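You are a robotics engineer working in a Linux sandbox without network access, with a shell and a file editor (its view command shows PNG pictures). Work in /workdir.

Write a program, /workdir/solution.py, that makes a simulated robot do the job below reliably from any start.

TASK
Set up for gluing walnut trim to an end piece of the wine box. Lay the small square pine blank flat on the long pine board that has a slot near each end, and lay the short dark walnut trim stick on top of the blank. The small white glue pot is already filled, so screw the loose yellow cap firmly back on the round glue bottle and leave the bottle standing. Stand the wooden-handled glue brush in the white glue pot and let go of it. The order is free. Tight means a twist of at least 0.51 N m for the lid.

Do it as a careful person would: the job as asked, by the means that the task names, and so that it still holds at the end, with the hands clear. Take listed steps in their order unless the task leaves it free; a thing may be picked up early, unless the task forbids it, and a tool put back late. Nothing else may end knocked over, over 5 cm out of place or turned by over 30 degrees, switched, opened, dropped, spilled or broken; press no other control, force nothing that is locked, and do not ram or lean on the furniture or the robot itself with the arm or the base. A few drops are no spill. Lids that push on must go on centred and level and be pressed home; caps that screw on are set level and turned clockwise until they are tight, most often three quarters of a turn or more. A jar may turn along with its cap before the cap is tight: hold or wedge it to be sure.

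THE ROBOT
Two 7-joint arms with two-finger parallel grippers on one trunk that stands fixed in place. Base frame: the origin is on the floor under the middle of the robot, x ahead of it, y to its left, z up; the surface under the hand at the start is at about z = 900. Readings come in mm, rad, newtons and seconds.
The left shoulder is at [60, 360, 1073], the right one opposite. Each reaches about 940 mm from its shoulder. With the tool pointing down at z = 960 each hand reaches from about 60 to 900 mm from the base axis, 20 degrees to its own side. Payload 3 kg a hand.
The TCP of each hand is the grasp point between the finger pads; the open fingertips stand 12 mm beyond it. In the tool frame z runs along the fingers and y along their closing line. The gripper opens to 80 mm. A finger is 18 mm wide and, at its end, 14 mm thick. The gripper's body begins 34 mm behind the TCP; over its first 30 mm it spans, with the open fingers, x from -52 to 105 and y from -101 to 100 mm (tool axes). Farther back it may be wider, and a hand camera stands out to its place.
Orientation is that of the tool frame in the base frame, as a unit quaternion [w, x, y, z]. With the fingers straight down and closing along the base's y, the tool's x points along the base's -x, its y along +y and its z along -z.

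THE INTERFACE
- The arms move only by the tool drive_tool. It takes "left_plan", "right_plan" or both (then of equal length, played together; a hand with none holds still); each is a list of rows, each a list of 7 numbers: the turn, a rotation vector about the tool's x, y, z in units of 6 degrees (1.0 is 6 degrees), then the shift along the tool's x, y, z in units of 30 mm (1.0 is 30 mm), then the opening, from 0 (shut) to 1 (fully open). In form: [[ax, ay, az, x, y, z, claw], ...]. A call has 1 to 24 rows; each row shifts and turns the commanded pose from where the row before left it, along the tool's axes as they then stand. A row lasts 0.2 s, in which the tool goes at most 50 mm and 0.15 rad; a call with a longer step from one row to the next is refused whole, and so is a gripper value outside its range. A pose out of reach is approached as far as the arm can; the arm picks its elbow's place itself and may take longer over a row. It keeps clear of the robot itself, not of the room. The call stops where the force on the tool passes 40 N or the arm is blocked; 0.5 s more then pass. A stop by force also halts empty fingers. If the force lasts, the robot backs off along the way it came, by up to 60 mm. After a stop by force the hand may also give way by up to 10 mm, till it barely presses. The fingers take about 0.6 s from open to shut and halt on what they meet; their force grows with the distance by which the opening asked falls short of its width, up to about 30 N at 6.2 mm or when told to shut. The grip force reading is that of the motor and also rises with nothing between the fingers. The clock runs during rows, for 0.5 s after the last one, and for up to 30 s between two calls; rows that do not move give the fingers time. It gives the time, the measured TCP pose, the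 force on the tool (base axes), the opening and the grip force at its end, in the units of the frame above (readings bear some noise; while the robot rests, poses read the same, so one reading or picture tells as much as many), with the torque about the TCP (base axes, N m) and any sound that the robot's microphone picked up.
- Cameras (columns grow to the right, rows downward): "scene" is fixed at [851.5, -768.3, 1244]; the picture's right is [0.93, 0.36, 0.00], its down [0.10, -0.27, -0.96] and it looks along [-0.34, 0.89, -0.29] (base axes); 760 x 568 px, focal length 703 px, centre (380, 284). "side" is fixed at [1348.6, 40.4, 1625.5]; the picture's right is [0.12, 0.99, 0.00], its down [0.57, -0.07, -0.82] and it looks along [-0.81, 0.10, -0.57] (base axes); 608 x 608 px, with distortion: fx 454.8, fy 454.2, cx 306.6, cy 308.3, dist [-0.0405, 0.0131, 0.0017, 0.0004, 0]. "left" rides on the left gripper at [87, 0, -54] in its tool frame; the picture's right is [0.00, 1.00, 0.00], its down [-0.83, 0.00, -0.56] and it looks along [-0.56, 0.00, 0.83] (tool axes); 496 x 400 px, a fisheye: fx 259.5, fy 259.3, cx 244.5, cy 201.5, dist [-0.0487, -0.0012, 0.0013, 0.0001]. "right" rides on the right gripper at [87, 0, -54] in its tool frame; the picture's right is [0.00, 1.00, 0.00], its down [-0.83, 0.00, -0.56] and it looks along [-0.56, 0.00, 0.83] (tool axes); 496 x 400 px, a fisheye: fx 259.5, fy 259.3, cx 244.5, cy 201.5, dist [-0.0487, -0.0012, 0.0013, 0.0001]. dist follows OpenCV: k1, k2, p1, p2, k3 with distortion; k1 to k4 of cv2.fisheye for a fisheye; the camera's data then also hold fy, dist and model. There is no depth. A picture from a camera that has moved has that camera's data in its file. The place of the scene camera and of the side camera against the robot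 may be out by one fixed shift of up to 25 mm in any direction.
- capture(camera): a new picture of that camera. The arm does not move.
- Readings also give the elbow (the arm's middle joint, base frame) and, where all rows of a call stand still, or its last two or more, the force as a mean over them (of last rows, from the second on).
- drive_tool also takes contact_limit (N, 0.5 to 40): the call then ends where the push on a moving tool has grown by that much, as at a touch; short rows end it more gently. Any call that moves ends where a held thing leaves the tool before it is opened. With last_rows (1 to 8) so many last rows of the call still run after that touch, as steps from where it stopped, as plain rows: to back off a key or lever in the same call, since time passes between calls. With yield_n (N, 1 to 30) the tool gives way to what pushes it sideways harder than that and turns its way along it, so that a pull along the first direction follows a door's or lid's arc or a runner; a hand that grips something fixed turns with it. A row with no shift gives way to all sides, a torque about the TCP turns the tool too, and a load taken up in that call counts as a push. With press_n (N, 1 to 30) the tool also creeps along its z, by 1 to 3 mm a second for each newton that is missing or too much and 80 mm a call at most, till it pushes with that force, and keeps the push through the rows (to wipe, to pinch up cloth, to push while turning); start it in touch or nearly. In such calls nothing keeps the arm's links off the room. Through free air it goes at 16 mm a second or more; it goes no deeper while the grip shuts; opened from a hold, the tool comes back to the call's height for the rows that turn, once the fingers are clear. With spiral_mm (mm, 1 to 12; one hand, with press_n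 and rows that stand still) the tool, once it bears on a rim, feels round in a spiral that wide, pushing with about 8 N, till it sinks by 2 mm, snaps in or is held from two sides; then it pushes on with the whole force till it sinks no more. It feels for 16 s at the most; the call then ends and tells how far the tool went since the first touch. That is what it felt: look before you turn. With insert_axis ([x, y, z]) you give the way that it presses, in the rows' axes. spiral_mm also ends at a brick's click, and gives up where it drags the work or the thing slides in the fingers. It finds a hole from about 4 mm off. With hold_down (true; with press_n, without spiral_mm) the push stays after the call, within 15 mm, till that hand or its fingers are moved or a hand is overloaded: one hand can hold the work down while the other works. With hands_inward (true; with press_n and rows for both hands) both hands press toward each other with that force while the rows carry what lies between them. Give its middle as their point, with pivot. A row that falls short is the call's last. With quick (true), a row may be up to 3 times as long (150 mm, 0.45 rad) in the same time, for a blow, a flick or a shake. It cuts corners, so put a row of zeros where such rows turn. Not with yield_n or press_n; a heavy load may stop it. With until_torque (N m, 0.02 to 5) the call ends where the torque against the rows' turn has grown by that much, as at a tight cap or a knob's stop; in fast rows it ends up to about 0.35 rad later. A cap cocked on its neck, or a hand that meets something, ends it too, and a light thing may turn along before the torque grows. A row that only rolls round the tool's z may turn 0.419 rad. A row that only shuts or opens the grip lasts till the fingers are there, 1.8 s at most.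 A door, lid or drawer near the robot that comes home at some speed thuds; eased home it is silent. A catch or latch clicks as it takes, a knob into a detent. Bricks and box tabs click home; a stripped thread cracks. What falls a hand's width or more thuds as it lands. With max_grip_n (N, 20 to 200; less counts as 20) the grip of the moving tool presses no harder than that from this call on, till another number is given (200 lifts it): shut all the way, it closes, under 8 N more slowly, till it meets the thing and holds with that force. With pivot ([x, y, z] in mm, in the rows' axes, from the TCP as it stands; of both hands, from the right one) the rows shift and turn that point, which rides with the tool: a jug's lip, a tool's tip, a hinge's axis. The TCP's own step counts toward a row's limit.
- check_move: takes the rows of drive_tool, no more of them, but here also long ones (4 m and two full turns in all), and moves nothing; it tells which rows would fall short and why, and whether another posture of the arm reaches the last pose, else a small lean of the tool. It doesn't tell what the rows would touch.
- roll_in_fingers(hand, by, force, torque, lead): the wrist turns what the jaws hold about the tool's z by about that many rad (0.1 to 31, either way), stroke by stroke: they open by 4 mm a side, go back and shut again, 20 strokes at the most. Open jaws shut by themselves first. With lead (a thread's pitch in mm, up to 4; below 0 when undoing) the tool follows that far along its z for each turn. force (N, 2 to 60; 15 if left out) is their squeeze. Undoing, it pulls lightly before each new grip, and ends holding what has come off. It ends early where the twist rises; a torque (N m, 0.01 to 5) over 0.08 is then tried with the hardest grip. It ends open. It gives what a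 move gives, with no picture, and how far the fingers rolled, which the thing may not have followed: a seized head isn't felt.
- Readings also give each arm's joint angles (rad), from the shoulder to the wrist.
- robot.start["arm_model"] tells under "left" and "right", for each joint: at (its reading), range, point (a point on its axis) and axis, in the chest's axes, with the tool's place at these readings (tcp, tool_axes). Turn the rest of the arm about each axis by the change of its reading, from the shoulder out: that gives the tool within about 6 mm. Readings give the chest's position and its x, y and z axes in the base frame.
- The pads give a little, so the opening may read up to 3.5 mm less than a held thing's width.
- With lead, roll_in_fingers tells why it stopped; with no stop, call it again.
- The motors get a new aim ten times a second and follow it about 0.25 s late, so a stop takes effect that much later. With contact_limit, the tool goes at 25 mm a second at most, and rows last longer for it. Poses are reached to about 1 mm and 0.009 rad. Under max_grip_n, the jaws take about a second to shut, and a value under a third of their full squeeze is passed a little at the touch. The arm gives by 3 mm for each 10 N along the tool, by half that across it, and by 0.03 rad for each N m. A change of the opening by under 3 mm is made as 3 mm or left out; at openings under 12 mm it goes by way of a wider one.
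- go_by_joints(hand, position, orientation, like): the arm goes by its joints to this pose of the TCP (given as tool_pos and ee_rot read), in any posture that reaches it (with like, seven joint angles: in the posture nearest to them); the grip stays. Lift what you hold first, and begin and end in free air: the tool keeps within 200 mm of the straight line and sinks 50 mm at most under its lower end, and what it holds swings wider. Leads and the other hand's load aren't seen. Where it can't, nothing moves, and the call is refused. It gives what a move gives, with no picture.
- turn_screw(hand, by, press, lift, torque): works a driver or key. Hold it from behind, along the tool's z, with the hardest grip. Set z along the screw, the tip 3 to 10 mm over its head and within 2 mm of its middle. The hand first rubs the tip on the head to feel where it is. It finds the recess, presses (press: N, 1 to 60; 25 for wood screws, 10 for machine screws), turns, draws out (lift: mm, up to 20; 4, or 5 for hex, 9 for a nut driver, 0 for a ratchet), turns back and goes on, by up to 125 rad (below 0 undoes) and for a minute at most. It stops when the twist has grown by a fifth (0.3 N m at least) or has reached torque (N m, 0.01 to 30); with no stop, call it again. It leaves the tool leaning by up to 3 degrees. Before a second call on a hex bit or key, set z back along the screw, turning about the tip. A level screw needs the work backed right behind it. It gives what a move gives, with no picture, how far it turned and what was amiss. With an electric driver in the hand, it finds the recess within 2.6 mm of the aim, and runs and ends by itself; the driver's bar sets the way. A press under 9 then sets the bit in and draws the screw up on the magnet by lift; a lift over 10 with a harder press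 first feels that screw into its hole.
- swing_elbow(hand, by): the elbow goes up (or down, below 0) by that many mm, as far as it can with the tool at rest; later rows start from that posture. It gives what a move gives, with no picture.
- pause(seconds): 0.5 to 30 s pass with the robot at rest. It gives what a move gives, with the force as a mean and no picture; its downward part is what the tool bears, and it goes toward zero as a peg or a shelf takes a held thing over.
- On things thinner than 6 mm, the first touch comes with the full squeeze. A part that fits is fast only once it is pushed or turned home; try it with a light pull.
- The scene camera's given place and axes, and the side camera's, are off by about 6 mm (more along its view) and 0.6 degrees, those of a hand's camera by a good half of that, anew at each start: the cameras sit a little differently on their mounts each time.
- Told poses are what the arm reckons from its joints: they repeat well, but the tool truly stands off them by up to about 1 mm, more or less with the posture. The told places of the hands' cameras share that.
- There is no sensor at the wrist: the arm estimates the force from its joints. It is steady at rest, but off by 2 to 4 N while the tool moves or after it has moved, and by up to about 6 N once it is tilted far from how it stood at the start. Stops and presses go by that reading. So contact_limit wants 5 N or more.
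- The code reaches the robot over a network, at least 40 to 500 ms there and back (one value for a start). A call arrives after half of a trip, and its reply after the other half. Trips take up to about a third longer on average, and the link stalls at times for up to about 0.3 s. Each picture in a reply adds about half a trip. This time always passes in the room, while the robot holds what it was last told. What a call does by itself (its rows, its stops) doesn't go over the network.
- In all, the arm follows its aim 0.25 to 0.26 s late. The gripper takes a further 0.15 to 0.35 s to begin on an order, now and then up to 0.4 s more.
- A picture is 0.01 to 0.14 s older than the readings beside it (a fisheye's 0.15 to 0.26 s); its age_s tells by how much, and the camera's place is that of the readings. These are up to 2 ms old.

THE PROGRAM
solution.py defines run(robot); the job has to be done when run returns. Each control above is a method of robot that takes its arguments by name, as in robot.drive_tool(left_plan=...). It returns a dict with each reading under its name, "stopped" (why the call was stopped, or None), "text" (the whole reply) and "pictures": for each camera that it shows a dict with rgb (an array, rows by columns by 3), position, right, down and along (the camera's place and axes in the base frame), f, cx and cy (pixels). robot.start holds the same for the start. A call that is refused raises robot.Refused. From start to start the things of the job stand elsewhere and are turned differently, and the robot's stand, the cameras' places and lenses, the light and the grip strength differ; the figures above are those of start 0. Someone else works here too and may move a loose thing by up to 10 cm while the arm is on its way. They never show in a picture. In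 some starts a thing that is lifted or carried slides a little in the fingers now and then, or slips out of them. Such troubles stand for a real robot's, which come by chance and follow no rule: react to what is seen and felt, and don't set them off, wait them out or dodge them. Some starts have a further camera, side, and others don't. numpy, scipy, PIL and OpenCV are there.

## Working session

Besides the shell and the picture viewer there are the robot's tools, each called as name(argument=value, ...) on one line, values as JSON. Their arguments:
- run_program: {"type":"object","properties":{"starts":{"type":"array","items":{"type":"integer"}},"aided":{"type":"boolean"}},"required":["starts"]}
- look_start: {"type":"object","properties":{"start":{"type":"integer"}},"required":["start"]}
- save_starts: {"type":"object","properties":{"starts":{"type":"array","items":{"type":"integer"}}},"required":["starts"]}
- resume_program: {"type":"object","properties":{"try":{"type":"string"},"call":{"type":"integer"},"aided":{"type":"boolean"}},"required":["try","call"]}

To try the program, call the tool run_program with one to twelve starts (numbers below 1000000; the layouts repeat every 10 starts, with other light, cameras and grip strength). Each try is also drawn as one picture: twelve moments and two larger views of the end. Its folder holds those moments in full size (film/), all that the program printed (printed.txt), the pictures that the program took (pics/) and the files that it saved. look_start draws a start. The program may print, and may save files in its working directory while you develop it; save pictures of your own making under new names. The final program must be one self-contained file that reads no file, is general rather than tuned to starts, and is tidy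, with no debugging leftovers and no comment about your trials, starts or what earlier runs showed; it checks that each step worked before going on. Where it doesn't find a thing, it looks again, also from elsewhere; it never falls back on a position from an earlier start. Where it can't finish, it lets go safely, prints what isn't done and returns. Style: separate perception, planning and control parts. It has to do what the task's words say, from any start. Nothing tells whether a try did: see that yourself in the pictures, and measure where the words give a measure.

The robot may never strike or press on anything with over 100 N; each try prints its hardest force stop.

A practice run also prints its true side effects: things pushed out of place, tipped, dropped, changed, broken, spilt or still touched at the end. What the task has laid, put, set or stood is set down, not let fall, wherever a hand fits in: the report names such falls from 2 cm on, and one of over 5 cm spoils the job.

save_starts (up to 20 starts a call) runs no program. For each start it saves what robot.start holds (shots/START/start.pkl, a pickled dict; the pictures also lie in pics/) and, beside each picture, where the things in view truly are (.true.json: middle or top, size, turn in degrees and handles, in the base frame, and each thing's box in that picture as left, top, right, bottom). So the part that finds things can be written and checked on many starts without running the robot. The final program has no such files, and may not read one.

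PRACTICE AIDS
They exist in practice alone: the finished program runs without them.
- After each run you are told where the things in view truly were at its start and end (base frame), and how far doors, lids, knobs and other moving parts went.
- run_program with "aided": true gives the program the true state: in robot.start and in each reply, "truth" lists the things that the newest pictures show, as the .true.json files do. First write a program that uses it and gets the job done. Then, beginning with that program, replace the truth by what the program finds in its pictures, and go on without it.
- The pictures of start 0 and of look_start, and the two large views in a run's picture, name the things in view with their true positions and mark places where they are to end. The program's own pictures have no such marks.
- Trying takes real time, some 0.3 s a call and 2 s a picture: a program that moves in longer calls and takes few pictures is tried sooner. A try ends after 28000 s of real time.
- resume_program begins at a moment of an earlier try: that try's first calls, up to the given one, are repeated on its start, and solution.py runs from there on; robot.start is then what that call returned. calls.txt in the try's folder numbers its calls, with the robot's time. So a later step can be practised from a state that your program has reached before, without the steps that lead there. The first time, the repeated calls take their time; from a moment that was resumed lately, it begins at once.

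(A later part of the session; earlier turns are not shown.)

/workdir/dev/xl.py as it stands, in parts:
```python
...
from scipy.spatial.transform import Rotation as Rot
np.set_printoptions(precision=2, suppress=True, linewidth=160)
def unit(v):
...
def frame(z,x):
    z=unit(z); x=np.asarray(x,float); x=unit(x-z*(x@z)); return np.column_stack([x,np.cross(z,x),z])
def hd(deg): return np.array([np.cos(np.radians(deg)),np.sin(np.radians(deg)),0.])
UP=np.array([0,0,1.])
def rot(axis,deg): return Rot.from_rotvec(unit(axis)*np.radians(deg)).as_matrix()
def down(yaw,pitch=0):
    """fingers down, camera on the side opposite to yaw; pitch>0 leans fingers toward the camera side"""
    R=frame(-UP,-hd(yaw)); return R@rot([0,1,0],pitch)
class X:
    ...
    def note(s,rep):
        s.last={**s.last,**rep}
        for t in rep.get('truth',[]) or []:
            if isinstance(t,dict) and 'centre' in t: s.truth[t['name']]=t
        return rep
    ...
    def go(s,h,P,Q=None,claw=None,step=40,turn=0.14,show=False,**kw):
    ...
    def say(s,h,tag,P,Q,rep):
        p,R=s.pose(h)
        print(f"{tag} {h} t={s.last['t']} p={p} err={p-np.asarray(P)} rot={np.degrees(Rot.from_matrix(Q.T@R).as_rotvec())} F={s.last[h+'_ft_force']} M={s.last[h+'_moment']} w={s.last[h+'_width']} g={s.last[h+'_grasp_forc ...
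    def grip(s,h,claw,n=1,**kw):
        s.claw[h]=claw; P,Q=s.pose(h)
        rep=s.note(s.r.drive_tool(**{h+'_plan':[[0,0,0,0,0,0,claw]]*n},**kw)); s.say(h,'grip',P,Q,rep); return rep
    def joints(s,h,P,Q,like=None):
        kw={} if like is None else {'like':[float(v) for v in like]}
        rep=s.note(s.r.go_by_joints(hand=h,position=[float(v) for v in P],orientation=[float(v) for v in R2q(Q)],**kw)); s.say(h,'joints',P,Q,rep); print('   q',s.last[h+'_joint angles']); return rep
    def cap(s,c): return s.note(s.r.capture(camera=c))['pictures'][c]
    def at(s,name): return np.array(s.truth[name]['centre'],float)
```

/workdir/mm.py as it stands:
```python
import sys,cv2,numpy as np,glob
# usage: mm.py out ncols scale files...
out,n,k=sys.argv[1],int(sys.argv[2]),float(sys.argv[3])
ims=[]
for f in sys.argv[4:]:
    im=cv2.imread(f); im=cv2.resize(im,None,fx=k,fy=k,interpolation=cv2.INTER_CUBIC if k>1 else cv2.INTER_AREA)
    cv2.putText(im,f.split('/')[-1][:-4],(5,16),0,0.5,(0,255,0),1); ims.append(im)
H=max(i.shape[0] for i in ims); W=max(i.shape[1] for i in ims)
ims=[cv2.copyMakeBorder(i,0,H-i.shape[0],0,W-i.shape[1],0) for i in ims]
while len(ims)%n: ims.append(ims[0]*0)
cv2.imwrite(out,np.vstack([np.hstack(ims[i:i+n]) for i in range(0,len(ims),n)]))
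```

```bash
cd /workdir; for r in runs/004*; do grep -v "^right\|^chest\|^left_" $r/printed.txt | cut -c1-330; echo; done
```

```text
go left t=2.2 p=[649.4 237.7 999.9] err=[-0.6 -0.3 -0.1] rot=[-0.11  0.11  0.  ] F=[-0.4, -0.1, 0.0] M=[-0.06, -0.03, 0.0] w=63.9 g=0.1 stop=None pics=[]
go left t=3.7 p=[650.6 238.1 917.4] err=[0.6 0.1 0.4] rot=[0. 0. 0.] F=[-1.8, -0.2, -1.2] M=[0.06, -0.24, 0.03] w=63.9 g=0.0 stop=None pics=[]
grip left t=5.9 p=[650.6 238.3 917.1] err=[ 0.   0.2 -0.3] rot=[0. 0. 0.] F=[-1.9, 0.0, -1.3] M=[0.05, -0.22, 0.03] w=39.0 g=29.8 stop=None pics=[]
     [('lid', [650.0, 238.0, 910.0], -90.0, 0), ('round glue bottle', [518.0, 108.0, 984.0], -6.0, 0)]
go left t=8.7 p=[ 649.7  238.8 1110.6] err=[-0.3  0.8  0.6] rot=[0. 0. 0.] F=[-0.2, -1.4, -0.7] M=[0.2, -0.01, -0.05] w=39.0 g=29.7 stop=None pics=[]
go left t=14.5 p=[ 518.2  107.5 1099.8] err=[ 0.2 -0.5 -0.2] rot=[0.   0.   0.34] F=[0.7, 0.7, -1.0] M=[0.05, 0.04, 0.02] w=39.0 g=30.0 stop=None pics=[]
     [('lid', [518.0, 107.0, 1093.0], 10.0, 0), ('round glue bottle', [518.0, 108.0, 984.0], -6.0, 0)]
go left t=18.1 p=[ 518.6  107.5 1071.7] err=[ 0.6 -0.5 11.7] rot=[ 0.09 -0.07 -0.14] F=[-0.6, 0.7, -1.0] M=[-0.19, -0.1, 0.07] w=39.0 g=29.8 stop=stopped in row 9 (left hand): the force on the tool changed by as much as was asked; the commanded pose now lies on the row's line, as far along as the tool got pics=[]
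     [('lid', [519.0, 107.0, 1065.0], 10.0, 0), ('round glue bottle', [519.0, 107.0, 984.0], -5.0, 0)]
t: 18.1
left joints allow a turn about the tool's z of: [5.76, -0.524]
stopped in row 9 (left hand): the force on the tool changed by as much as was asked; the commanded pose now lies on the row's line, as far along as the tool got
turn left t=20.6 p=[ 518.7  107.7 1071.3] err=[ 0.1  0.2 -0.4] rot=[ 0.01  0.19 35.87] F=[-1.7, -1.6, 9.2] M=[0.06, 0.17, 0.08] w=39.0 g=29.7 stop=None pics=[]
     [('lid', [518.0, 107.0, 1064.0], -26.0, 0), ('round glue bottle', [518.0, 107.0, 984.0], -8.0, 0)]
turn left t=23.0 p=[ 518.9  107.6 1070.9] err=[ 0.2 -0.1 -0.4] rot=[-0.08  0.13 36.03] F=[-0.9, -1.1, 8.6] M=[-0.06, 0.03, 0.06] w=39.0 g=30.2 stop=None pics=[]
     [('lid', [518.0, 108.0, 1064.0], -62.0, 0), ('round glue bottle', [518.0, 107.0, 984.0], -9.0, 0)]
turn left t=25.5 p=[ 518.6  107.4 1070.6] err=[-0.3 -0.2 -0.3] rot=[ 0.05 -0.31 35.81] F=[-1.7, -1.3, 9.5] M=[0.13, -0.05, -0.18] w=39.0 g=30.1 stop=None pics=[]
     [('lid', [518.0, 108.0, 1063.0], -98.0, 0), ('round glue bottle', [518.0, 107.0, 984.0], -9.0, 0)]
turn left t=28.4 p=[ 518.3  107.4 1070.2] err=[-0.3  0.  -0.4] rot=[ 0.2   0.13 36.23] F=[-1.5, -1.0, 8.0] M=[0.12, -0.01, 0.1] w=39.0 g=29.8 stop=None pics=[]
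     [('lid', [518.0, 108.0, 1063.0], -134.0, 0), ('round glue bottle', [518.0, 108.0, 984.0], -9.0, 0)]
turn left t=30.9 p=[ 518.2  107.  1069.9] err=[-0.1 -0.4 -0.3] rot=[-0.15  0.13 35.82] F=[-3.3, -1.3, 8.4] M=[0.17, -0.15, 0.0] w=39.0 g=29.8 stop=None pics=[]
     [('lid', [518.0, 108.0, 1063.0], -170.0, 0), ('round glue bottle', [518.0, 108.0, 984.0], -9.0, 0)]
turn left t=33.3 p=[ 517.9  107.  1069.4] err=[-0.3  0.  -0.5] rot=[ 0.02 -0.03 36.28] F=[-1.7, -0.9, 9.3] M=[0.02, 0.06, -0.02] w=39.0 g=29.6 stop=None pics=[]
     [('lid', [518.0, 108.0, 1062.0], 154.0, 0), ('round glue bottle', [518.0, 108.0, 984.0], -9.0, 0)]
turn left t=35.8 p=[ 519.1  107.6 1069.1] err=[ 1.2  0.6 -0.3] rot=[ 0.05  0.13 35.73] F=[-0.8, 2.4, 7.9] M=[0.04, -0.18, 0.02] w=39.0 g=30.3 stop=None pics=[]
     [('lid', [520.0, 108.0, 1062.0], 118.0, 0), ('round glue bottle', [520.0, 108.0, 984.0], -15.0, 0)]
turn left t=38.3 p=[ 518.6  107.1 1069. ] err=[-0.5 -0.5 -0.1] rot=[-0.04 -0.   36.29] F=[-2.7, 1.0, 10.3] M=[0.19, 0.05, 0.14] w=39.0 g=29.8 stop=None pics=[]
     [('lid', [519.0, 107.0, 1062.0], 82.0, 0), ('round glue bottle', [519.0, 107.0, 984.0], -49.0, 0)]
turn left t=40.8 p=[ 518.3  107.3 1069. ] err=[-0.3  0.2  0. ] rot=[-0.02  0.24 35.78] F=[-1.2, 0.9, 10.9] M=[0.01, 0.04, -0.06] w=39.0 g=30.1 stop=None pics=[]
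     [('lid', [519.0, 107.0, 1062.0], 46.0, 0), ('round glue bottle', [519.0, 107.0, 984.0], -85.0, 0)]
grip left t=44.0 p=[ 518.2  107.4 1069.1] err=[-0.1  0.1  0.1] rot=[-0.04 -0.11  0.11] F=[-0.2, 0.7, -2.1] M=[0.04, 0.04, -0.01] w=63.9 g=0.1 stop=None pics=[]
go left t=45.4 p=[ 518.   108.1 1114.4] err=[-0.2  0.7 -4.7] rot=[0.04 0.11 0.  ] F=[0.0, 0.9, -0.4] M=[-0.08, -0.02, -0.04] w=63.9 g=0.0 stop=None pics=[]
     [('lid', [519.0, 108.0, 1062.0], 46.0, 0), ('round glue bottle', [519.0, 108.0, 984.0], -85.0, 0)]

go left t=2.2 p=[ 649.7  237.8 1000.2] err=[-0.3 -0.2  0.2] rot=[-0.11  0.11  0.  ] F=[1.0, 0.3, -0.6] M=[0.05, 0.2, -0.1] w=64.0 g=0.1 stop=None pics=[]
go left t=3.4 p=[650.7 238.  917.5] err=[0.7 0.  0.5] rot=[0.   0.   0.11] F=[0.2, -0.5, 0.3] M=[0.19, 0.14, -0.12] w=64.0 g=0.1 stop=None pics=[]
grip left t=5.1 p=[650.3 238.2 917.1] err=[-0.4  0.2 -0.4] rot=[0. 0. 0.] F=[-0.1, -0.4, 0.0] M=[0.19, 0.08, -0.06] w=38.8 g=29.5 stop=None pics=[]
     [('lid', [650.0, 238.0, 910.0], -90.0, 0), ('round glue bottle', [518.0, 108.0, 984.0], -6.0, 0)]
go left t=6.9 p=[ 648.7  238.4 1109.8] err=[-1.3  0.4 -0.2] rot=[0.   0.   0.11] F=[0.7, -1.0, -0.7] M=[0.22, 0.09, -0.01] w=38.8 g=29.8 stop=None pics=[]
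go left t=12.2 p=[ 519.5  108.4 1099.8] err=[ 1.5  0.4 -0.2] rot=[-0.01  0.16 -0.14] F=[-0.5, -0.8, 1.1] M=[0.34, -0.13, -0.03] w=38.8 g=29.5 stop=None pics=[]
     [('lid', [519.0, 108.0, 1093.0], 10.0, 0), ('round glue bottle', [518.0, 108.0, 984.0], -6.0, 0)]
go left t=14.1 p=[ 518.8  108.6 1084.6] err=[ 0.8  0.6 24.6] rot=[-0.09  0.07  0.02] F=[-0.7, -0.5, 0.7] M=[0.04, 0.05, 0.09] w=38.8 g=29.3 stop=stopped in row 6 (left hand): the force on the tool changed by as much as was asked; the commanded pose now lies on the row's line, as far along as the tool got pics=[]
     [('lid', [519.0, 108.0, 1078.0], 10.0, 0), ('round glue bottle', [518.0, 108.0, 984.0], -6.0, 0)]
t: 14.1
left joints allow a turn about the tool's z of: [5.76, -0.524]
stopped in row 6 (left hand): the force on the tool changed by as much as was asked; the commanded pose now lies on the row's line, as far along as the tool got
turn left t=15.7 p=[ 519.   107.2 1071.1] err=[  0.2  -1.4 -13.5] rot=[ 0.14 -0.01 35.87] F=[-2.0, -2.5, 20.9] M=[0.2, 0.31, 0.06] w=38.8 g=29.6 stop=None pics=[]
     [('lid', [519.0, 107.0, 1064.0], -26.0, 0), ('round glue bottle', [519.0, 107.0, 984.0], -6.0, 0)]
turn left t=17.4 p=[ 519.7  106.8 1070.3] err=[ 0.7 -0.4 -0.8] rot=[ 0.23 -0.36 36.09] F=[-1.9, -1.4, 29.7] M=[0.16, 0.19, 0.0] w=38.8 g=29.8 stop=None pics=[]
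     [('lid', [520.0, 107.0, 1064.0], -62.0, 0), ('round glue bottle', [519.0, 107.0, 984.0], -7.0, 0)]
turn left t=19.0 p=[ 520.1  106.  1070.2] err=[ 0.4 -0.8 -0.1] rot=[ 0.    0.13 36.04] F=[-3.0, -2.2, 30.8] M=[0.1, 0.13, -0.1] w=38.8 g=30.4 stop=None pics=[]
     [('lid', [520.0, 106.0, 1063.0], -98.0, 0), ('round glue bottle', [520.0, 107.0, 984.0], -7.0, 0)]
turn left t=20.6 p=[ 519.5  105.8 1069.5] err=[-0.6 -0.2 -0.7] rot=[ 0.08 -0.37 35.77] F=[-2.3, 1.1, 28.7] M=[0.06, 0.4, 0.0] w=38.8 g=30.4 stop=None pics=[]
     [('lid', [520.0, 106.0, 1063.0], -134.0, 0), ('round glue bottle', [520.0, 107.0, 984.0], -7.0, 0)]
turn left t=22.2 p=[ 519.6  106.2 1069. ] err=[ 0.1  0.4 -0.5] rot=[ 0.19 -0.11 36.3 ] F=[-2.6, -0.5, 30.5] M=[0.2, 0.55, -0.05] w=38.8 g=29.6 stop=None pics=[]
     [('lid', [520.0, 107.0, 1063.0], -170.0, 0), ('round glue bottle', [520.0, 107.0, 984.0], -7.0, 0)]
turn left t=23.8 p=[ 519.5  106.2 1068.5] err=[-0.1  0.  -0.5] rot=[ 0.12  0.16 36.05] F=[-3.6, -0.6, 30.3] M=[0.24, 0.31, 0.04] w=38.8 g=29.8 stop=None pics=[]
     [('lid', [520.0, 107.0, 1062.0], 154.0, 0), ('round glue bottle', [520.0, 107.0, 984.0], -7.0, 0)]
turn left t=25.5 p=[ 519.4  105.8 1068.1] err=[-0.1 -0.4 -0.4] rot=[ 0.13  0.06 35.98] F=[-2.3, 2.3, 29.7] M=[0.19, 0.16, -0.01] w=38.8 g=30.3 stop=None pics=[]
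     [('lid', [520.0, 106.0, 1062.0], 118.0, 0), ('round glue bottle', [520.0, 107.0, 984.0], -8.0, 0)]
turn left t=27.1 p=[ 521.5  105.6 1067.7] err=[ 2.1 -0.2 -0.4] rot=[-0.35  0.46 35.44] F=[0.4, -0.8, 29.0] M=[0.16, 0.02, 0.15] w=38.8 g=29.8 stop=None pics=[]
     [('lid', [522.0, 106.0, 1062.0], 82.0, 0), ('round glue bottle', [522.0, 106.0, 984.0], -26.0, 0)]
turn left t=28.7 p=[ 521.6  105.5 1067.6] err=[ 0.1 -0.1 -0.1] rot=[ 0.04 -0.07 36.23] F=[1.8, -1.0, 29.0] M=[-0.11, 0.19, 0.02] w=38.8 g=30.0 stop=None pics=[]
     [('lid', [522.0, 105.0, 1062.0], 46.0, 0), ('round glue bottle', [522.0, 105.0, 984.0], -62.0, 0)]
grip left t=31.0 p=[ 521.7  105.4 1067.6] err=[ 0.1 -0.1  0. ] rot=[-0.19 -0.17  0.11] F=[0.8, -0.2, -0.2] M=[0.07, 0.01, -0.07] w=64.0 g=0.1 stop=None pics=[]
go left t=32.0 p=[ 519.4  107.3 1105.6] err=[ -2.3   1.9 -12. ] rot=[-0.23 -0.28 -0.  ] F=[0.5, -1.0, 0.9] M=[0.11, 0.14, -0.04] w=64.0 g=0.0 stop=None pics=[]
     [('lid', [522.0, 105.0, 1062.0], 46.0, 0), ('round glue bottle', [522.0, 105.0, 984.0], -62.0, 0)]
```

```bash
cd /workdir/dev
cat > cam.py <<'E'
import numpy as np, cv2, json
def load(path):
    d=json.load(open(path[:-4]+'.json')); d['rgb']=cv2.imread(path)[:,:,::-1].copy(); return d
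def project(p,P):
    R=np.array([p['right'],p['down'],p['along']],float); c=(P-np.array(p['position']))@R.T
    x,y,z=c[...,0],c[...,1],c[...,2]; r=np.hypot(x,y)+1e-9
    if p.get('model')=='fisheye':
        t=np.arctan2(r,z); k=p['dist']; t2=t*t; s=t*(1+t2*(k[0]+t2*(k[1]+t2*(k[2]+t2*k[3]))))/r; u,v=x*s,y*s
    else:
        u,v=x/z,y/z
        if 'dist' in p:
            k=p['dist']; r2=u*u+v*v; s=1+r2*(k[0]+r2*(k[1]+r2*k[4])); u,v=u*s+2*k[2]*u*v+k[3]*(r2+2*u*u),v*s+k[2]*(r2+2*v*v)+2*k[3]*u*v
    return np.stack([u*p['f']+p['cx'],v*p.get('fy',p['f'])+p['cy']],-1)
def ortho(p,c,half,res,z):
    a=np.arange(-half,half+1e-6,res); X,Y=np.meshgrid(c[0]+a,c[1]+a,indexing='ij')
    uv=project(p,np.stack([X,Y,X*0+z],-1)).astype(np.float32)
    return cv2.remap(p['rgb'],uv[...,0],uv[...,1],cv2.INTER_CUBIC)
E
python3 - <<'E'
import sys; sys.path.insert(0,'/workdir/dev')
from cam import *
r='/workdir/runs/002_start0/pics/'
ims=[]
for f,c,z in(('002_left',(499,424),905),('011_left',(518,108),1068),('015_right',(540,-42),900),('004_left',(748,516),940)):
    im=ortho(load(r+f+'.png'),c,100,0.45,z)[:,:,::-1].copy()
    for k in range(-100,101,10):
        i=int((k+100)/0.45); L=12 if k%50==0 else 5
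        cv2.line(im,(0,i),(L,i),(0,0,255)); cv2.line(im,(i,0),(i,L),(0,0,255))
    cv2.drawMarker(im,(222,222),(255,0,0),0,10); ims.append(im)
cv2.imwrite('/tmp/a.png',np.hstack(ims))
E
```

```text
(no output)
```

View /tmp/a.png

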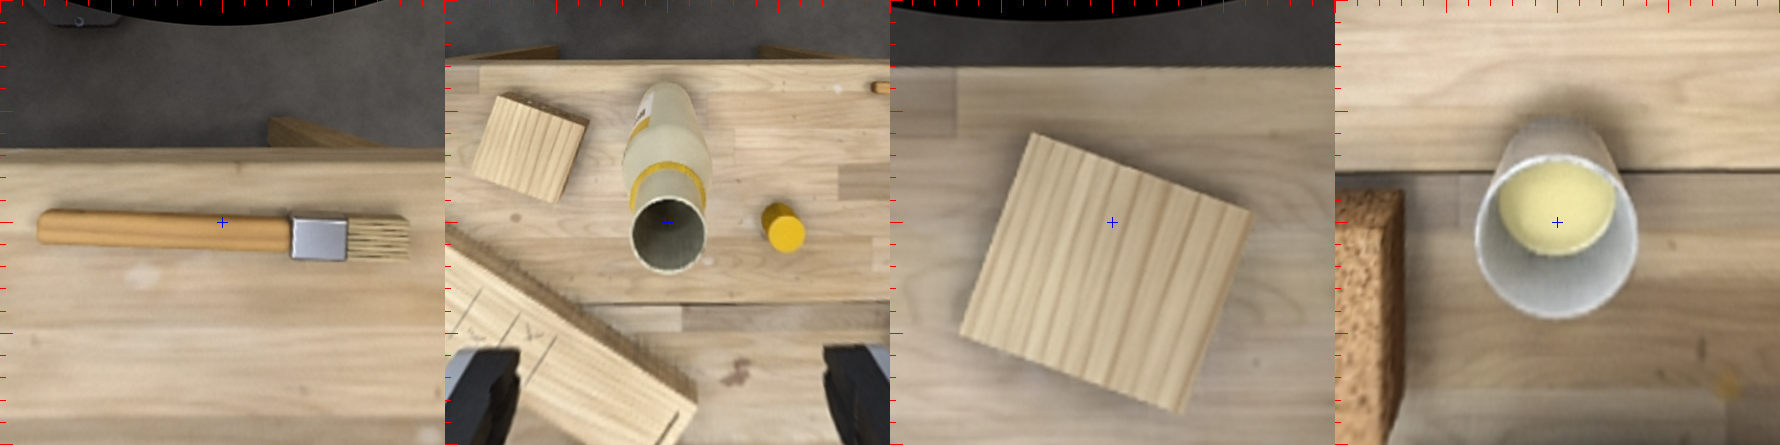

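```bash
cd /workdir/dev && cat > kin0.py <<'E'
class Arm:
    def __init__(self, model, chest):
        self.at=np.array(model['at']); self.low,self.high=np.array(model['range']).T
        self.points=np.array(model['point'])+chest; ax=np.array(model['axis']); self.axes=ax/np.linalg.norm(ax,axis=1)[:,None]
        self.tcp=np.array(model['tcp'])+chest; self.tool=Rot.from_matrix(np.array(model['tool_axes']).T).as_matrix()
        self.skew=np.array([np.cross(np.eye(3),a) for a in self.axes])
    def forward(self,q):
        n=len(q); R=np.tile(np.eye(3),(n,1,1)); t=np.zeros((n,3)); pts=np.empty((n,7,3)); axs=np.empty((n,7,3))
        for i in range(7):
            pts[:,i]=R@self.points[i]+t; axs[:,i]=R@self.axes[i]
            a=(q[:,i]-self.at[i])[:,None,None]; K=self.skew[i]
            R=R@(np.eye(3)+np.sin(a)*K+(1-np.cos(a))*(K@K)); t=pts[:,i]-R@self.points[i]
        return R@self.tcp+t,R@self.tool,pts,axs
    def solve(self,P,Q,q,steps=60):
        q=q.copy(); mid=(self.low+self.high)/2; half=(self.high-self.low)/2
        for it in range(steps):
            p,R,pts,axs=self.forward(q)
            e=np.concatenate([(P-p)/300,Rot.from_matrix(Q@R.transpose(0,2,1)).as_rotvec()],1)
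            J=np.concatenate([np.cross(axs,p[:,None]-pts)/300,axs],2).transpose(0,2,1)
            Ji=J.transpose(0,2,1)@np.linalg.inv(J@J.transpose(0,2,1)+0.003*np.eye(6))
            g=-0.3*((q-mid)/half)**3*(it<steps-6)
            dq=(Ji@(e-(J@g[...,None])[...,0])[...,None])[...,0]+g
            dq*=np.minimum(1,0.4/(np.abs(dq).max(1,keepdims=True)+1e-9))
            q=np.clip(q+dq,self.low+0.05,self.high-0.05)
        p,R,pts,axs=self.forward(q)
        return q,np.linalg.norm(P-p,axis=1)+300*Rot.from_matrix(Q@R.transpose(0,2,1)).magnitude(),pts
    def best(self,P,Q,n=40):
        rng=np.random.default_rng(0); q0=np.clip(self.at+rng.normal(0,1,(n,7))*[.6,.4,.6,.4,1.2,.6,1.5],self.low,self.high)
        q,e,pts=self.solve(np.asarray(P,float),Q,q0)
        m=np.minimum(q-self.low,self.high-q).min(1); sc=np.where(e<2,np.minimum(m,0.5)+pts[:,3,2]/1000,-e)
        i=np.argmax(sc); return q[i],e[i],m[i],pts[i]
E
cat > e4.py <<'E'
def run(robot):
    x=X(robot); h='right'; A=Arm(robot.start['arm_model'][h],np.array(robot.start['chest position']))
    def tr(cams=(h,)):
        for c in cams: x.cap(c)
        print('    ',[(x.truth[n]['centre'],x.truth[n]['yaw'],x.truth[n]['tilt']) for n in('square pine blank','slotted pine board')])
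    b=x.at('square pine blank'); yaw=x.truth['square pine blank']['yaw']; EDGE=470
    R=down(yaw)
    x.go(h,b+[15,-40,130],R,claw=0.55)
    g=b+hd(yaw)*15; g[2]=936
    x.go(h,g,R)
    P,Q=x.pose(h)
    rep=x.note(robot.drive_tool(**{h+'_plan':[[0,0,0,0,0,0,0.55]]*5},press_n=7)); x.say(h,'press',P,Q,rep); tr()
    P,Q=x.pose(h)
    goal=np.array([EDGE+45-28+15,-100,P[2]])
    rep=x.go(h,goal,down(0),step=10,turn=0.05,press_n=7); tr()
    x.go(h,goal+[0,0,100],down(0),claw=0.6); tr()
    b=x.at('square pine blank')
    for sgn in (1,-1):
        R=frame(hd(0),hd(90)*sgn); print(sgn,A.best(b+[-100,0,0],R)[:3])
    R=frame(hd(0),hd(-90))
    q=A.best(b+[-120,0,0],R)[0]
    x.go(h,goal+[-80,0,200],down(0))
    x.joints(h,b+[-120,0,150],R,like=q)
    x.go(h,b+[-120,0,0],R); tr((h,'scene'))
    g=b+[-45+8,0,0]
    x.go(h,g,R,step=15); x.grip(h,0); tr((h,'scene'))
    far=b+[45,0,-9]; farT=R.T@(far-g)
    x.go(h,g+[0,0,8],R,step=10); tr()
    def pose(far,head,tilt):
        Q=rot(UP,head)@rot([0,1,0],tilt)@R; return far-Q@farT,Q
    for t in (15,30,45): x.go(h,*pose(far+[0,0,10+t/2],0,t))
    tr((h,'scene'))
    bd=x.at('slotted pine board'); head=x.truth['slotted pine board']['yaw']-90
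    f=bd+hd(head)*40; f[2]=918
    x.go(h,*pose(f+[0,0,15],head,45)); tr((h,'scene'))
    x.go(h,*pose(f+[0,0,1],head,38),step=5); tr((h,'scene'))
    P,Q=x.pose(h); lo=Q[:,1]*np.sign(-Q[2,1])
    w=x.last[h+'_width']
    # open while the lower finger stays
    x.grip(h,0.4); tr((h,'scene'))
    x.go(h,P-lo*10,Q,claw=0.7); tr()
    x.go(h,P-lo*22,Q,claw=1); tr((h,'scene'))
    P,Q=x.pose(h); tip=P+lo*40+Q[:,2]*12; tipT=Q.T@(tip-P); print('tip',tip)
    for t,z,back in ((45,945,3),(55,935,8),(60,928,12),(60,928,30)):
        Q=pose(f,head,t)[1]; T=tip-hd(head)*back; T[2]=z
        x.go(h,T-Q@tipT,Q,step=5); tr((h,'scene'))
    P,Q=x.pose(h); x.go(h,P+[0,0,100],Q); tr((h,'scene'))
E
cat xl.py kin0.py e4.py > ../solution.py
```

```text
(no output)
```

run_program(starts=[0], aided=true)

```text
start 0: the program ran to its end; ended at 66 s after 53 calls; force stops 3, the hardest at 72 N; side effects: none; picture: runs/005_start0/film.png
truly, at the start (base frame, mm): square pine blank middle [559.0, -42.0, 909.0], turned -20.0 degrees; pine board face top [781.0, -35.0, 918.0], turned 57.0 degrees; short walnut trim middle [670.0, -288.0, 905.0], turned 34.0 degrees; round glue bottle middle [518.0, 108.0, 984.0], turned -6.0 degrees; glue brush middle [499.0, 424.0, 905.0], turned 88.0 degrees; glue pot top [748.0, 516.0, 904.0], turned 82.0 degrees; black stand middle [3120.0, -1841.0, 457.0], turned -90.0 degrees; lid middle [650.0, 238.0, 910.0], turned -90.0 degrees; glue pot middle [748.0, 516.0, 920.0], turned 82.0 degrees; sanding block middle [810.0, 403.0, 915.0], turned 0.0 degrees; beech joining wafer middle [777.0, -276.0, 906.0], turned -87.0 degrees; slotted pine board middle [781.0, -35.0, 909.0], turned 57.0 degrees; beech joining wafer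 middle [805.0, -276.0, 906.0], turned -92.0 degrees; beech joining wafer middle [777.0, -338.0, 906.0], turned -94.0 degrees; shallow steel tray middle [805.0, -307.0, 907.0], turned -90.0 degrees; beech joining wafer middle [833.0, -276.0, 906.0], turned -86.0 degrees
truly, at the end (base frame, mm): square pine blank middle [532.0, -25.0, 909.0], turned 7.0 degrees; pine board face top [781.0, -35.0, 918.0], turned 57.0 degrees; short walnut trim middle [670.0, -288.0, 905.0], turned 34.0 degrees; round glue bottle middle [518.0, 108.0, 984.0], turned -6.0 degrees; glue brush middle [499.0, 424.0, 905.0], turned 88.0 degrees; glue pot top [748.0, 516.0, 904.0], turned 82.0 degrees; black stand middle [3120.0, -1841.0, 457.0], turned -90.0 degrees; slotted pine board middle [781.0, -35.0, 909.0], turned 57.0 degrees; sliding box lid middle [995.0, -13.0, 1000.0], slid to 0.0 (shut 0.0, open 330.0); pine wine box middle [995.0, 0.0, 956.0], turned -90.0 degrees; beech joining wafer middle [777.0, -276.0, 906.0], turned -87.0 degrees; beech joining wafer middle [805.0, -276.0, 906.0], turned -92.0 degrees; beech joining wafer middle [833.0, -276.0, 906.0], turned -86.0 degrees; lid middle [650.0, 238.0, 910.0], turned -90.0 degrees; shallow steel tray middle [805.0, -307.0, 907.0], turned -90.0 degrees; beech joining wafer middle [777.0, -338.0, 906.0], turned -94.0 degrees
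truly, parts that move: sliding box lid slides from 0 (shut) to 330 (open) mm: 0 at the start, 0 to 0 on the way, 0 at the end
05] rot=[-0.28  0.15 -0.06] F=[1.2, 0.4, -1.8] M=[-0.1, -0.25, -0.19] w=0.0 g=23.5 stop=None pics=[]
     [([532.0, -25.0, 909.0], 7.0, 0), ([781.0, -35.0, 909.0], 57.0, 0)]
go right t=37.3 p=[770.8 -29.  998.2] err=[-0.46 -0.33  0.85] rot=[-0.2   0.01  0.04] F=[-0.6, 0.8, -2.2] M=[-0.23, -0.3, -0.04] w=0.0 g=23.1 stop=None pics=[]
     [([532.0, -25.0, 909.0], 7.0, 0), ([781.0, -35.0, 909.0], 57.0, 0)]
go right t=40.8 p=[765.5 -25.2 977.1] err=[ 0.5  -0.59  0.52] rot=[ 0.18 -0.25  0.17] F=[0.5, 0.8, -3.0] M=[-0.33, -0.23, -0.11] w=0.0 g=23.4 stop=None pics=[]
     [([532.0, -25.0, 909.0], 7.0, 0), ([781.0, -35.0, 909.0], 57.0, 0)]
grip right t=43.9 p=[765.5 -25.1 977.3] err=[0.  0.1 0.2] rot=[0. 0. 0.] F=[0.4, 1.0, -3.0] M=[-0.34, -0.24, -0.15] w=32.1 g=0.1 stop=None pics=[]
     [([532.0, -25.0, 909.0], 7.0, 0), ([781.0, -35.0, 909.0], 57.0, 0)]
go right t=47.0 p=[770.3 -28.2 985.3] err=[-0.33  0.36  0.3 ] rot=[0. 0. 0.] F=[0.4, 0.2, -3.8] M=[-0.28, -0.38, -0.11] w=56.1 g=0.1 stop=None pics=[]
     [([532.0, -25.0, 909.0], 7.0, 0), ([781.0, -35.0, 909.0], 57.0, 0)]
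go right t=49.5 p=[776.8 -32.7 994.3] err=[ 0.02 -0.1  -0.18] rot=[0. 0. 0.] F=[0.2, 0.6, -2.9] M=[-0.34, -0.15, -0.14] w=80.1 g=0.1 stop=None pics=[]
     [([532.0, -25.0, 909.0], 7.0, 0), ([781.0, -35.0, 909.0], 57.0, 0)]
tip [764.27 -24.36 955.35]
go right t=52.4 p=[778.3 -33.6 982.2] err=[-0.06 -0.09  0.43] rot=[ 0.15 -0.06  0.12] F=[-0.1, 0.3, -0.5] M=[-0.14, -0.3, -0.11] w=80.1 g=0.0 stop=None pics=[]
     [([532.0, -25.0, 909.0], 7.0, 0), ([781.0, -35.0, 909.0], 57.0, 0)]
go right t=55.3 p=[779.  -33.6 967.1] err=[-0.27  0.5  -0.67] rot=[ 0.08 -0.13  0.15] F=[-1.4, 1.1, -2.5] M=[-0.24, -0.3, -0.06] w=80.1 g=0.0 stop=None pics=[]
     [([532.0, -25.0, 909.0], 7.0, 0), ([781.0, -35.0, 909.0], 57.0, 0)]
go right t=58.0 p=[778.7 -34.1 958.9] err=[ 0.47 -0.68  0.51] rot=[-0.12  0.33 -0.25] F=[-1.2, 1.2, -2.1] M=[-0.23, -0.33, 0.04] w=80.1 g=0.0 stop=None pics=[]
     [([532.0, -25.0, 909.0], 7.0, 0), ([781.0, -35.0, 909.0], 57.0, 0)]
go right t=61.4 p=[763.2 -23.8 958.2] err=[ 0.07 -0.18 -0.19] rot=[ 0.17  0.03 -0.01] F=[0.5, 0.5, -2.3] M=[-0.23, -0.22, -0.07] w=80.1 g=0.1 stop=None pics=[]
     [([532.0, -25.0, 909.0], 7.0, 0), ([781.0, -35.0, 909.0], 57.0, 0)]
go right t=64.5 p=[ 763.4  -24.  1057.9] err=[ 0.2 -0.2 -0.3] rot=[-0.1  -0.05  0.01] F=[1.3, 1.3, -2.0] M=[-0.25, -0.17, -0.22] w=80.1 g=0.0 stop=None pics=[]
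     [([532.0, -25.0, 909.0], 7.0, 0), ([781.0, -35.0, 909.0], 57.0, 0)]
```

```bash
cd /workdir; for r in runs/005*; do sed 's/ pics=\[\]//; s/ M=\[[^]]*\]//; s/ rot=\[[^]]*\]//' $r/printed.txt | cut -c1-230 | head -42; echo; done; ls runs/005*/pics | grep scene.png | tr '\n' ' '
```

```text
go right t=1.8 p=[ 573.5  -82.2 1038.7] err=[-0.5 -0.2 -0.3] F=[-0.9, -0.9, -1.2] w=44.1 g=0.0 stop=None
go right t=3.5 p=[573.9 -46.3 936.4] err=[0.8  0.83 0.4 ] F=[-1.0, -0.4, -1.0] w=44.1 g=0.0 stop=None
press right t=5.6 p=[574.  -46.6 930. ] err=[ 0.1 -0.3 -6.4] F=[-0.3, -1.1, 6.6] w=43.8 g=0.0 stop=None
     [([626.0, 12.0, 909.0], -13.0, 0), ([781.0, -35.0, 909.0], 57.0, 0)]
go right t=9.0 p=[503.  -98.3 930.2] err=[1.  1.7 0.2] F=[3.2, 1.7, 6.7] w=44.4 g=1.2 stop=None
     [([532.0, -25.0, 909.0], 7.0, 0), ([781.0, -35.0, 909.0], 57.0, 0)]
go right t=11.4 p=[ 501.2 -101.2 1025.8] err=[-0.8 -1.2 -4.2] F=[0.1, 0.2, -1.0] w=48.3 g=0.0 stop=None
     [([532.0, -25.0, 909.0], 7.0, 0), ([781.0, -35.0, 909.0], 57.0, 0)]
1 (array([ 1.09,  0.33, -0.  ,  2.56, -2.04,  1.45, -1.8 ]), np.float64(4.848647657057376e-13), np.float64(0.47595922624226317))
-1 (array([ 0.99,  0.33,  0.1 ,  2.56, -2.05,  1.48,  1.33]), np.float64(3.4709569724244247e-13), np.float64(0.4736890537627665))
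go right t=14.0 p=[ 422.3  -99.1 1130.3] err=[0.3 0.9 0.3] F=[0.2, -0.1, -2.0] w=48.3 g=0.1 stop=None
joints right t=17.9 p=[ 411.4  -24.6 1059.3] err=[-0.6  0.4  0.3] F=[-0.2, -1.9, -3.2] w=48.3 g=0.1 stop=None
   q [1.079, -0.157, 0.026, 2.679, -1.957, 1.304, 1.004]
go right t=20.0 p=[413.1 -25.3 908.3] err=[ 1.1 -0.3 -0.7] F=[-0.1, 0.0, -2.6] w=48.3 g=0.0 stop=None
     [([532.0, -25.0, 909.0], 7.0, 0), ([781.0, -35.0, 909.0], 57.0, 0)]
go right t=23.5 p=[458.7 -24.1 907.1] err=[-36.3   0.9  -1.9] F=[-4.6, -2.3, -0.4] w=48.0 g=0.0 stop=stopped in row 6 (right hand): the force on the tool passed its limit at 72 N (the readings are from after the stop); the command
grip right t=25.3 p=[458.  -24.4 905.4] err=[-0.7 -0.3 -1.7] F=[-6.7, -2.0, -5.3] w=0.0 g=22.9 stop=None
     [([532.0, -25.0, 909.0], 7.0, 0), ([781.0, -35.0, 909.0], 57.0, 0)]
go right t=28.4 p=[457.8 -23.7 904.8] err=[-37.2   1.3 -12.2] F=[-1.4, -0.3, -2.8] w=2.7 g=0.0 stop=stopped in row 3 (right hand): the force on the tool passed its limit at 54 N (the readings are from after the stop); the commande
     [([532.0, -25.0, 909.0], 7.0, 0), ([781.0, -35.0, 909.0], 57.0, 0)]
go right t=30.4 p=[458.9 -23.3 908.9] err=[-41.22   1.7  -38.52] F=[-9.0, -1.9, 2.8] w=4.8 g=0.0 stop=stopped in row 2 (right hand): the force on the tool passed its limit at 40 N (the readings are from after the stop); the comman
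go right t=32.0 p=[511.  -25.  973.2] err=[ 0.51  0.   -0.59] F=[-0.1, 0.1, -2.8] w=0.0 g=23.7 stop=None
go right t=33.4 p=[525.5 -24.6 996.9] err=[0.12 0.4  0.05] F=[1.2, 0.4, -1.8] w=0.0 g=23.5 stop=None
     [([532.0, -25.0, 909.0], 7.0, 0), ([781.0, -35.0, 909.0], 57.0, 0)]
go right t=37.3 p=[770.8 -29.  998.2] err=[-0.46 -0.33  0.85] F=[-0.6, 0.8, -2.2] w=0.0 g=23.1 stop=None
     [([532.0, -25.0, 909.0], 7.0, 0), ([781.0, -35.0, 909.0], 57.0, 0)]
go right t=40.8 p=[765.5 -25.2 977.1] err=[ 0.5  -0.59  0.52] F=[0.5, 0.8, -3.0] w=0.0 g=23.4 stop=None
     [([532.0, -25.0, 909.0], 7.0, 0), ([781.0, -35.0, 909.0], 57.0, 0)]
grip right t=43.9 p=[765.5 -25.1 977.3] err=[0.  0.1 0.2] F=[0.4, 1.0, -3.0] w=32.1 g=0.1 stop=None
     [([532.0, -25.0, 909.0], 7.0, 0), ([781.0, -35.0, 909.0], 57.0, 0)]
go right t=47.0 p=[770.3 -28.2 985.3] err=[-0.33  0.36  0.3 ] F=[0.4, 0.2, -3.8] w=56.1 g=0.1 stop=None
     [([532.0, -25.0, 909.0], 7.0, 0), ([781.0, -35.0, 909.0], 57.0, 0)]
go right t=49.5 p=[776.8 -32.7 994.3] err=[ 0.02 -0.1  -0.18] F=[0.2, 0.6, -2.9] w=80.1 g=0.1 stop=None
     [([532.0, -25.0, 909.0], 7.0, 0), ([781.0, -35.0, 909.0], 57.0, 0)]
tip [764.27 -24.36 955.35]
go right t=52.4 p=[778.3 -33.6 982.2] err=[-0.06 -0.09  0.43] F=[-0.1, 0.3, -0.5] w=80.1 g=0.0 stop=None
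     [([532.0, -25.0, 909.0], 7.0, 0), ([781.0, -35.0, 909.0], 57.0, 0)]
go right t=55.3 p=[779.  -33.6 967.1] err=[-0.27  0.5  -0.67] F=[-1.4, 1.1, -2.5] w=80.1 g=0.0 stop=None
     [([532.0, -25.0, 909.0], 7.0, 0), ([781.0, -35.0, 909.0], 57.0, 0)]
go right t=58.0 p=[778.7 -34.1 958.9] err=[ 0.47 -0.68  0.51] F=[-1.2, 1.2, -2.1] w=80.1 g=0.0 stop=None
     [([532.0, -25.0, 909.0], 7.0, 0), ([781.0, -35.0, 909.0], 57.0, 0)]
go right t=61.4 p=[763.2 -23.8 958.2] err=[ 0.07 -0.18 -0.19] F=[0.5, 0.5, -2.3] w=80.1 g=0.1 stop=None

000_scene.png 016_scene.png 020_scene.png 028_scene.png 031_scene.png 034_scene.png 037_scene.png 042_scene.png 045_scene.png 048_scene.png 051_scene.png 054_scene.png 057_scene.png 
```

```bash
cd /workdir/dev && python3 - <<'E'
s=open('e4.py').read()
s=s.replace("""    g=b+hd(yaw)*15; g[2]=936
    x.go(h,g,R)
""","""    for k in range(3):
        tr(); b=x.at('square pine blank'); yaw=x.truth['square pine blank']['yaw']; R=down(yaw)
        g=b+hd(yaw)*15; g[2]=(980,940,936)[k]
        x.go(h,g,R)
""").replace("x.go(h,g,R,step=15)","x.go(h,g,R,step=6)")
open('e4.py','w').write(s)
s=open('xl.py').read()
s=s.replace("""rot={np.degrees(Rot.from_matrix(Q.T@R).as_rotvec())} F={s.last[h+'_ft_force']} M={s.last[h+'_moment']} w={s.last[h+'_width']} g={s.last[h+'_grasp_force']} stop={rep['stopped']} pics={list(rep.get('pictures',{}))}""","""F={s.last[h+'_ft_force']} w={s.last[h+'_width']} {(rep['stopped'] or '')[:90]}""").replace("precision=2","precision=1")
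open('xl.py','w').write(s)
E
cat xl.py kin0.py e4.py > ../solution.py
```

```text
(no output)
```

run_program(starts=[0], aided=true)

```text
start 0: the program ran to its end; ended at 74 s after 58 calls; force stops 0; side effects: none; picture: runs/006_start0/film.png
truly, at the start (base frame, mm): square pine blank middle [559.0, -42.0, 909.0], turned -20.0 degrees; pine board face top [781.0, -35.0, 918.0], turned 57.0 degrees; short walnut trim middle [670.0, -288.0, 905.0], turned 34.0 degrees; round glue bottle middle [518.0, 108.0, 984.0], turned -6.0 degrees; glue brush middle [499.0, 424.0, 905.0], turned 88.0 degrees; glue pot top [748.0, 516.0, 904.0], turned 82.0 degrees; black stand middle [3120.0, -1841.0, 457.0], turned -90.0 degrees; lid middle [650.0, 238.0, 910.0], turned -90.0 degrees; glue pot middle [748.0, 516.0, 920.0], turned 82.0 degrees; sanding block middle [810.0, 403.0, 915.0], turned 0.0 degrees; beech joining wafer middle [777.0, -276.0, 906.0], turned -87.0 degrees; slotted pine board middle [781.0, -35.0, 909.0], turned 57.0 degrees; beech joining wafer middle [805.0, -276.0, 906.0], turned -92.0 degrees; beech joining wafer middle [777.0, -338.0, 906.0], turned -94.0 degrees; shallow steel tray middle [805.0, -307.0, 907.0], turned -90.0 degrees; beech joining wafer middle [833.0, -276.0, 906.0], turned -86.0 degrees
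truly, at the end (base frame, mm): square pine blank middle [800.0, -49.0, 927.0], turned -32.0 degrees; pine board face top [781.0, -35.0, 918.0], turned 57.0 degrees; short walnut trim middle [670.0, -288.0, 905.0], turned 34.0 degrees; round glue bottle middle [518.0, 108.0, 984.0], turned -6.0 degrees; glue brush middle [499.0, 424.0, 905.0], turned 88.0 degrees; glue pot top [748.0, 516.0, 904.0], turned 82.0 degrees; black stand middle [3120.0, -1841.0, 457.0], turned -90.0 degrees; slotted pine board middle [781.0, -35.0, 909.0], turned 57.0 degrees; sliding box lid middle [995.0, -13.0, 1000.0], slid to 0.0 (shut 0.0, open 330.0); pine wine box middle [995.0, 0.0, 956.0], turned -90.0 degrees; beech joining wafer middle [777.0, -276.0, 906.0], turned -87.0 degrees; beech joining wafer middle [805.0, -276.0, 906.0], turned -92.0 degrees; beech joining wafer middle [833.0, -276.0, 906.0], turned -86.0 degrees; lid middle [650.0, 238.0, 910.0], turned -90.0 degrees; shallow steel tray middle [805.0, -307.0, 907.0], turned -90.0 degrees; beech joining wafer middle [777.0, -338.0, 906.0], turned -94.0 degrees
truly, parts that move: sliding box lid slides from 0 (shut) to 330 (open) mm: 0 at the start, 0 to 0 on the way, 0 at the end
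-0.3  0.   0.3] F=[0.6, -0.6, -1.9] w=47.7 
     [([489.0, -97.0, 909.0], 0.0, 0), ([781.0, -35.0, 909.0], 57.0, 0)]
go right t=30.8 p=[450.6 -97.2 908.5] err=[-1.4 -0.2 -0.5] F=[0.4, -1.1, -2.1] w=47.7 
grip right t=32.9 p=[450.7 -97.1 908.7] err=[0.1 0.1 0.2] F=[0.3, -1.1, -1.7] w=17.7 
     [([489.0, -97.0, 909.0], 0.0, 0), ([781.0, -35.0, 909.0], 57.0, 0)]
go right t=35.4 p=[451.5 -96.9 917.3] err=[-0.5  0.1  0.3] F=[0.2, -1.4, -3.7] w=17.7 
     [([489.0, -97.0, 917.0], 0.0, 0), ([781.0, -35.0, 909.0], 57.0, 0)]
go right t=37.6 p=[457.9 -97.8 947.1] err=[ 0.8 -0.8 -0.3] F=[1.4, -0.5, -3.1] w=17.7 
go right t=39.1 p=[466.7 -96.8 973.8] err=[-0.8  0.2  0. ] F=[0.6, -0.8, -2.6] w=17.7 
go right t=40.5 p=[482.8 -96.7 997.5] err=[0.4 0.3 0.7] F=[0.7, 0.6, -2.7] w=17.7 
     [([510.0, -97.0, 971.0], 0.0, 45), ([781.0, -35.0, 909.0], 57.0, 0)]
go right t=44.5 p=[771.4 -28.6 997.5] err=[0.1 0.1 0.2] F=[0.7, -0.1, -2.1] w=17.7 
     [([793.0, -44.0, 970.0], -33.0, 45), ([781.0, -35.0, 909.0], 57.0, 0)]
go right t=48.0 p=[764.6 -24.2 976.5] err=[-0.4  0.4 -0.1] F=[0.0, -0.4, -2.4] w=17.7 
     [([789.0, -41.0, 953.0], -33.0, 38), ([781.0, -35.0, 909.0], 57.0, 0)]
grip right t=50.8 p=[764.6 -24.3 976.6] err=[ 0.  -0.1  0.1] F=[-0.1, -0.4, -2.0] w=31.8 
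     [([787.0, -40.0, 950.0], -33.0, 34), ([781.0, -35.0, 909.0], 57.0, 0)]
go right t=53.9 p=[769.5 -27.6 984. ] err=[-0.3 -0.1 -0.4] F=[-0.7, 0.8, -2.7] w=55.8 
     [([787.0, -40.0, 949.0], -33.0, 32), ([781.0, -35.0, 909.0], 57.0, 0)]
go right t=56.3 p=[776.6 -31.8 993.4] err=[ 0.6 -0.2 -0.4] F=[-0.9, 1.8, -3.0] w=79.8 
     [([789.0, -41.0, 949.0], -33.0, 31), ([781.0, -35.0, 909.0], 57.0, 0)]
tip [763.9 -23.6 954.5]
go right t=59.2 p=[777.7 -32.7 981.8] err=[-0.3  0.   0. ] F=[0.2, 0.4, -2.2] w=79.8 
     [([791.0, -42.0, 944.0], -33.0, 24), ([781.0, -35.0, 909.0], 57.0, 0)]
go right t=62.5 p=[779.2 -33.  969. ] err=[0.3 0.3 1.2] F=[-0.3, 0.4, -2.2] w=79.8 
     [([800.0, -49.0, 927.0], -32.0, 0), ([781.0, -35.0, 909.0], 57.0, 0)]
go right t=65.7 p=[777.9 -32.4 957.3] err=[ 0.1  0.2 -1.1] F=[0.4, 1.0, -1.7] w=79.8 
     [([800.0, -49.0, 927.0], -32.0, 0), ([781.0, -35.0, 909.0], 57.0, 0)]
go right t=68.8 p=[762.6 -23.6 959.3] err=[-0.1 -0.8  0.9] F=[1.2, 0.3, -1.2] w=79.8 
     [([800.0, -49.0, 927.0], -32.0, 0), ([781.0, -35.0, 909.0], 57.0, 0)]
go right t=71.9 p=[ 762.2  -22.7 1058.6] err=[-0.4  0.9 -0.7] F=[0.7, 0.7, -0.9] w=79.8 
     [([800.0, -49.0, 927.0], -32.0, 0), ([781.0, -35.0, 909.0], 57.0, 0)]
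```

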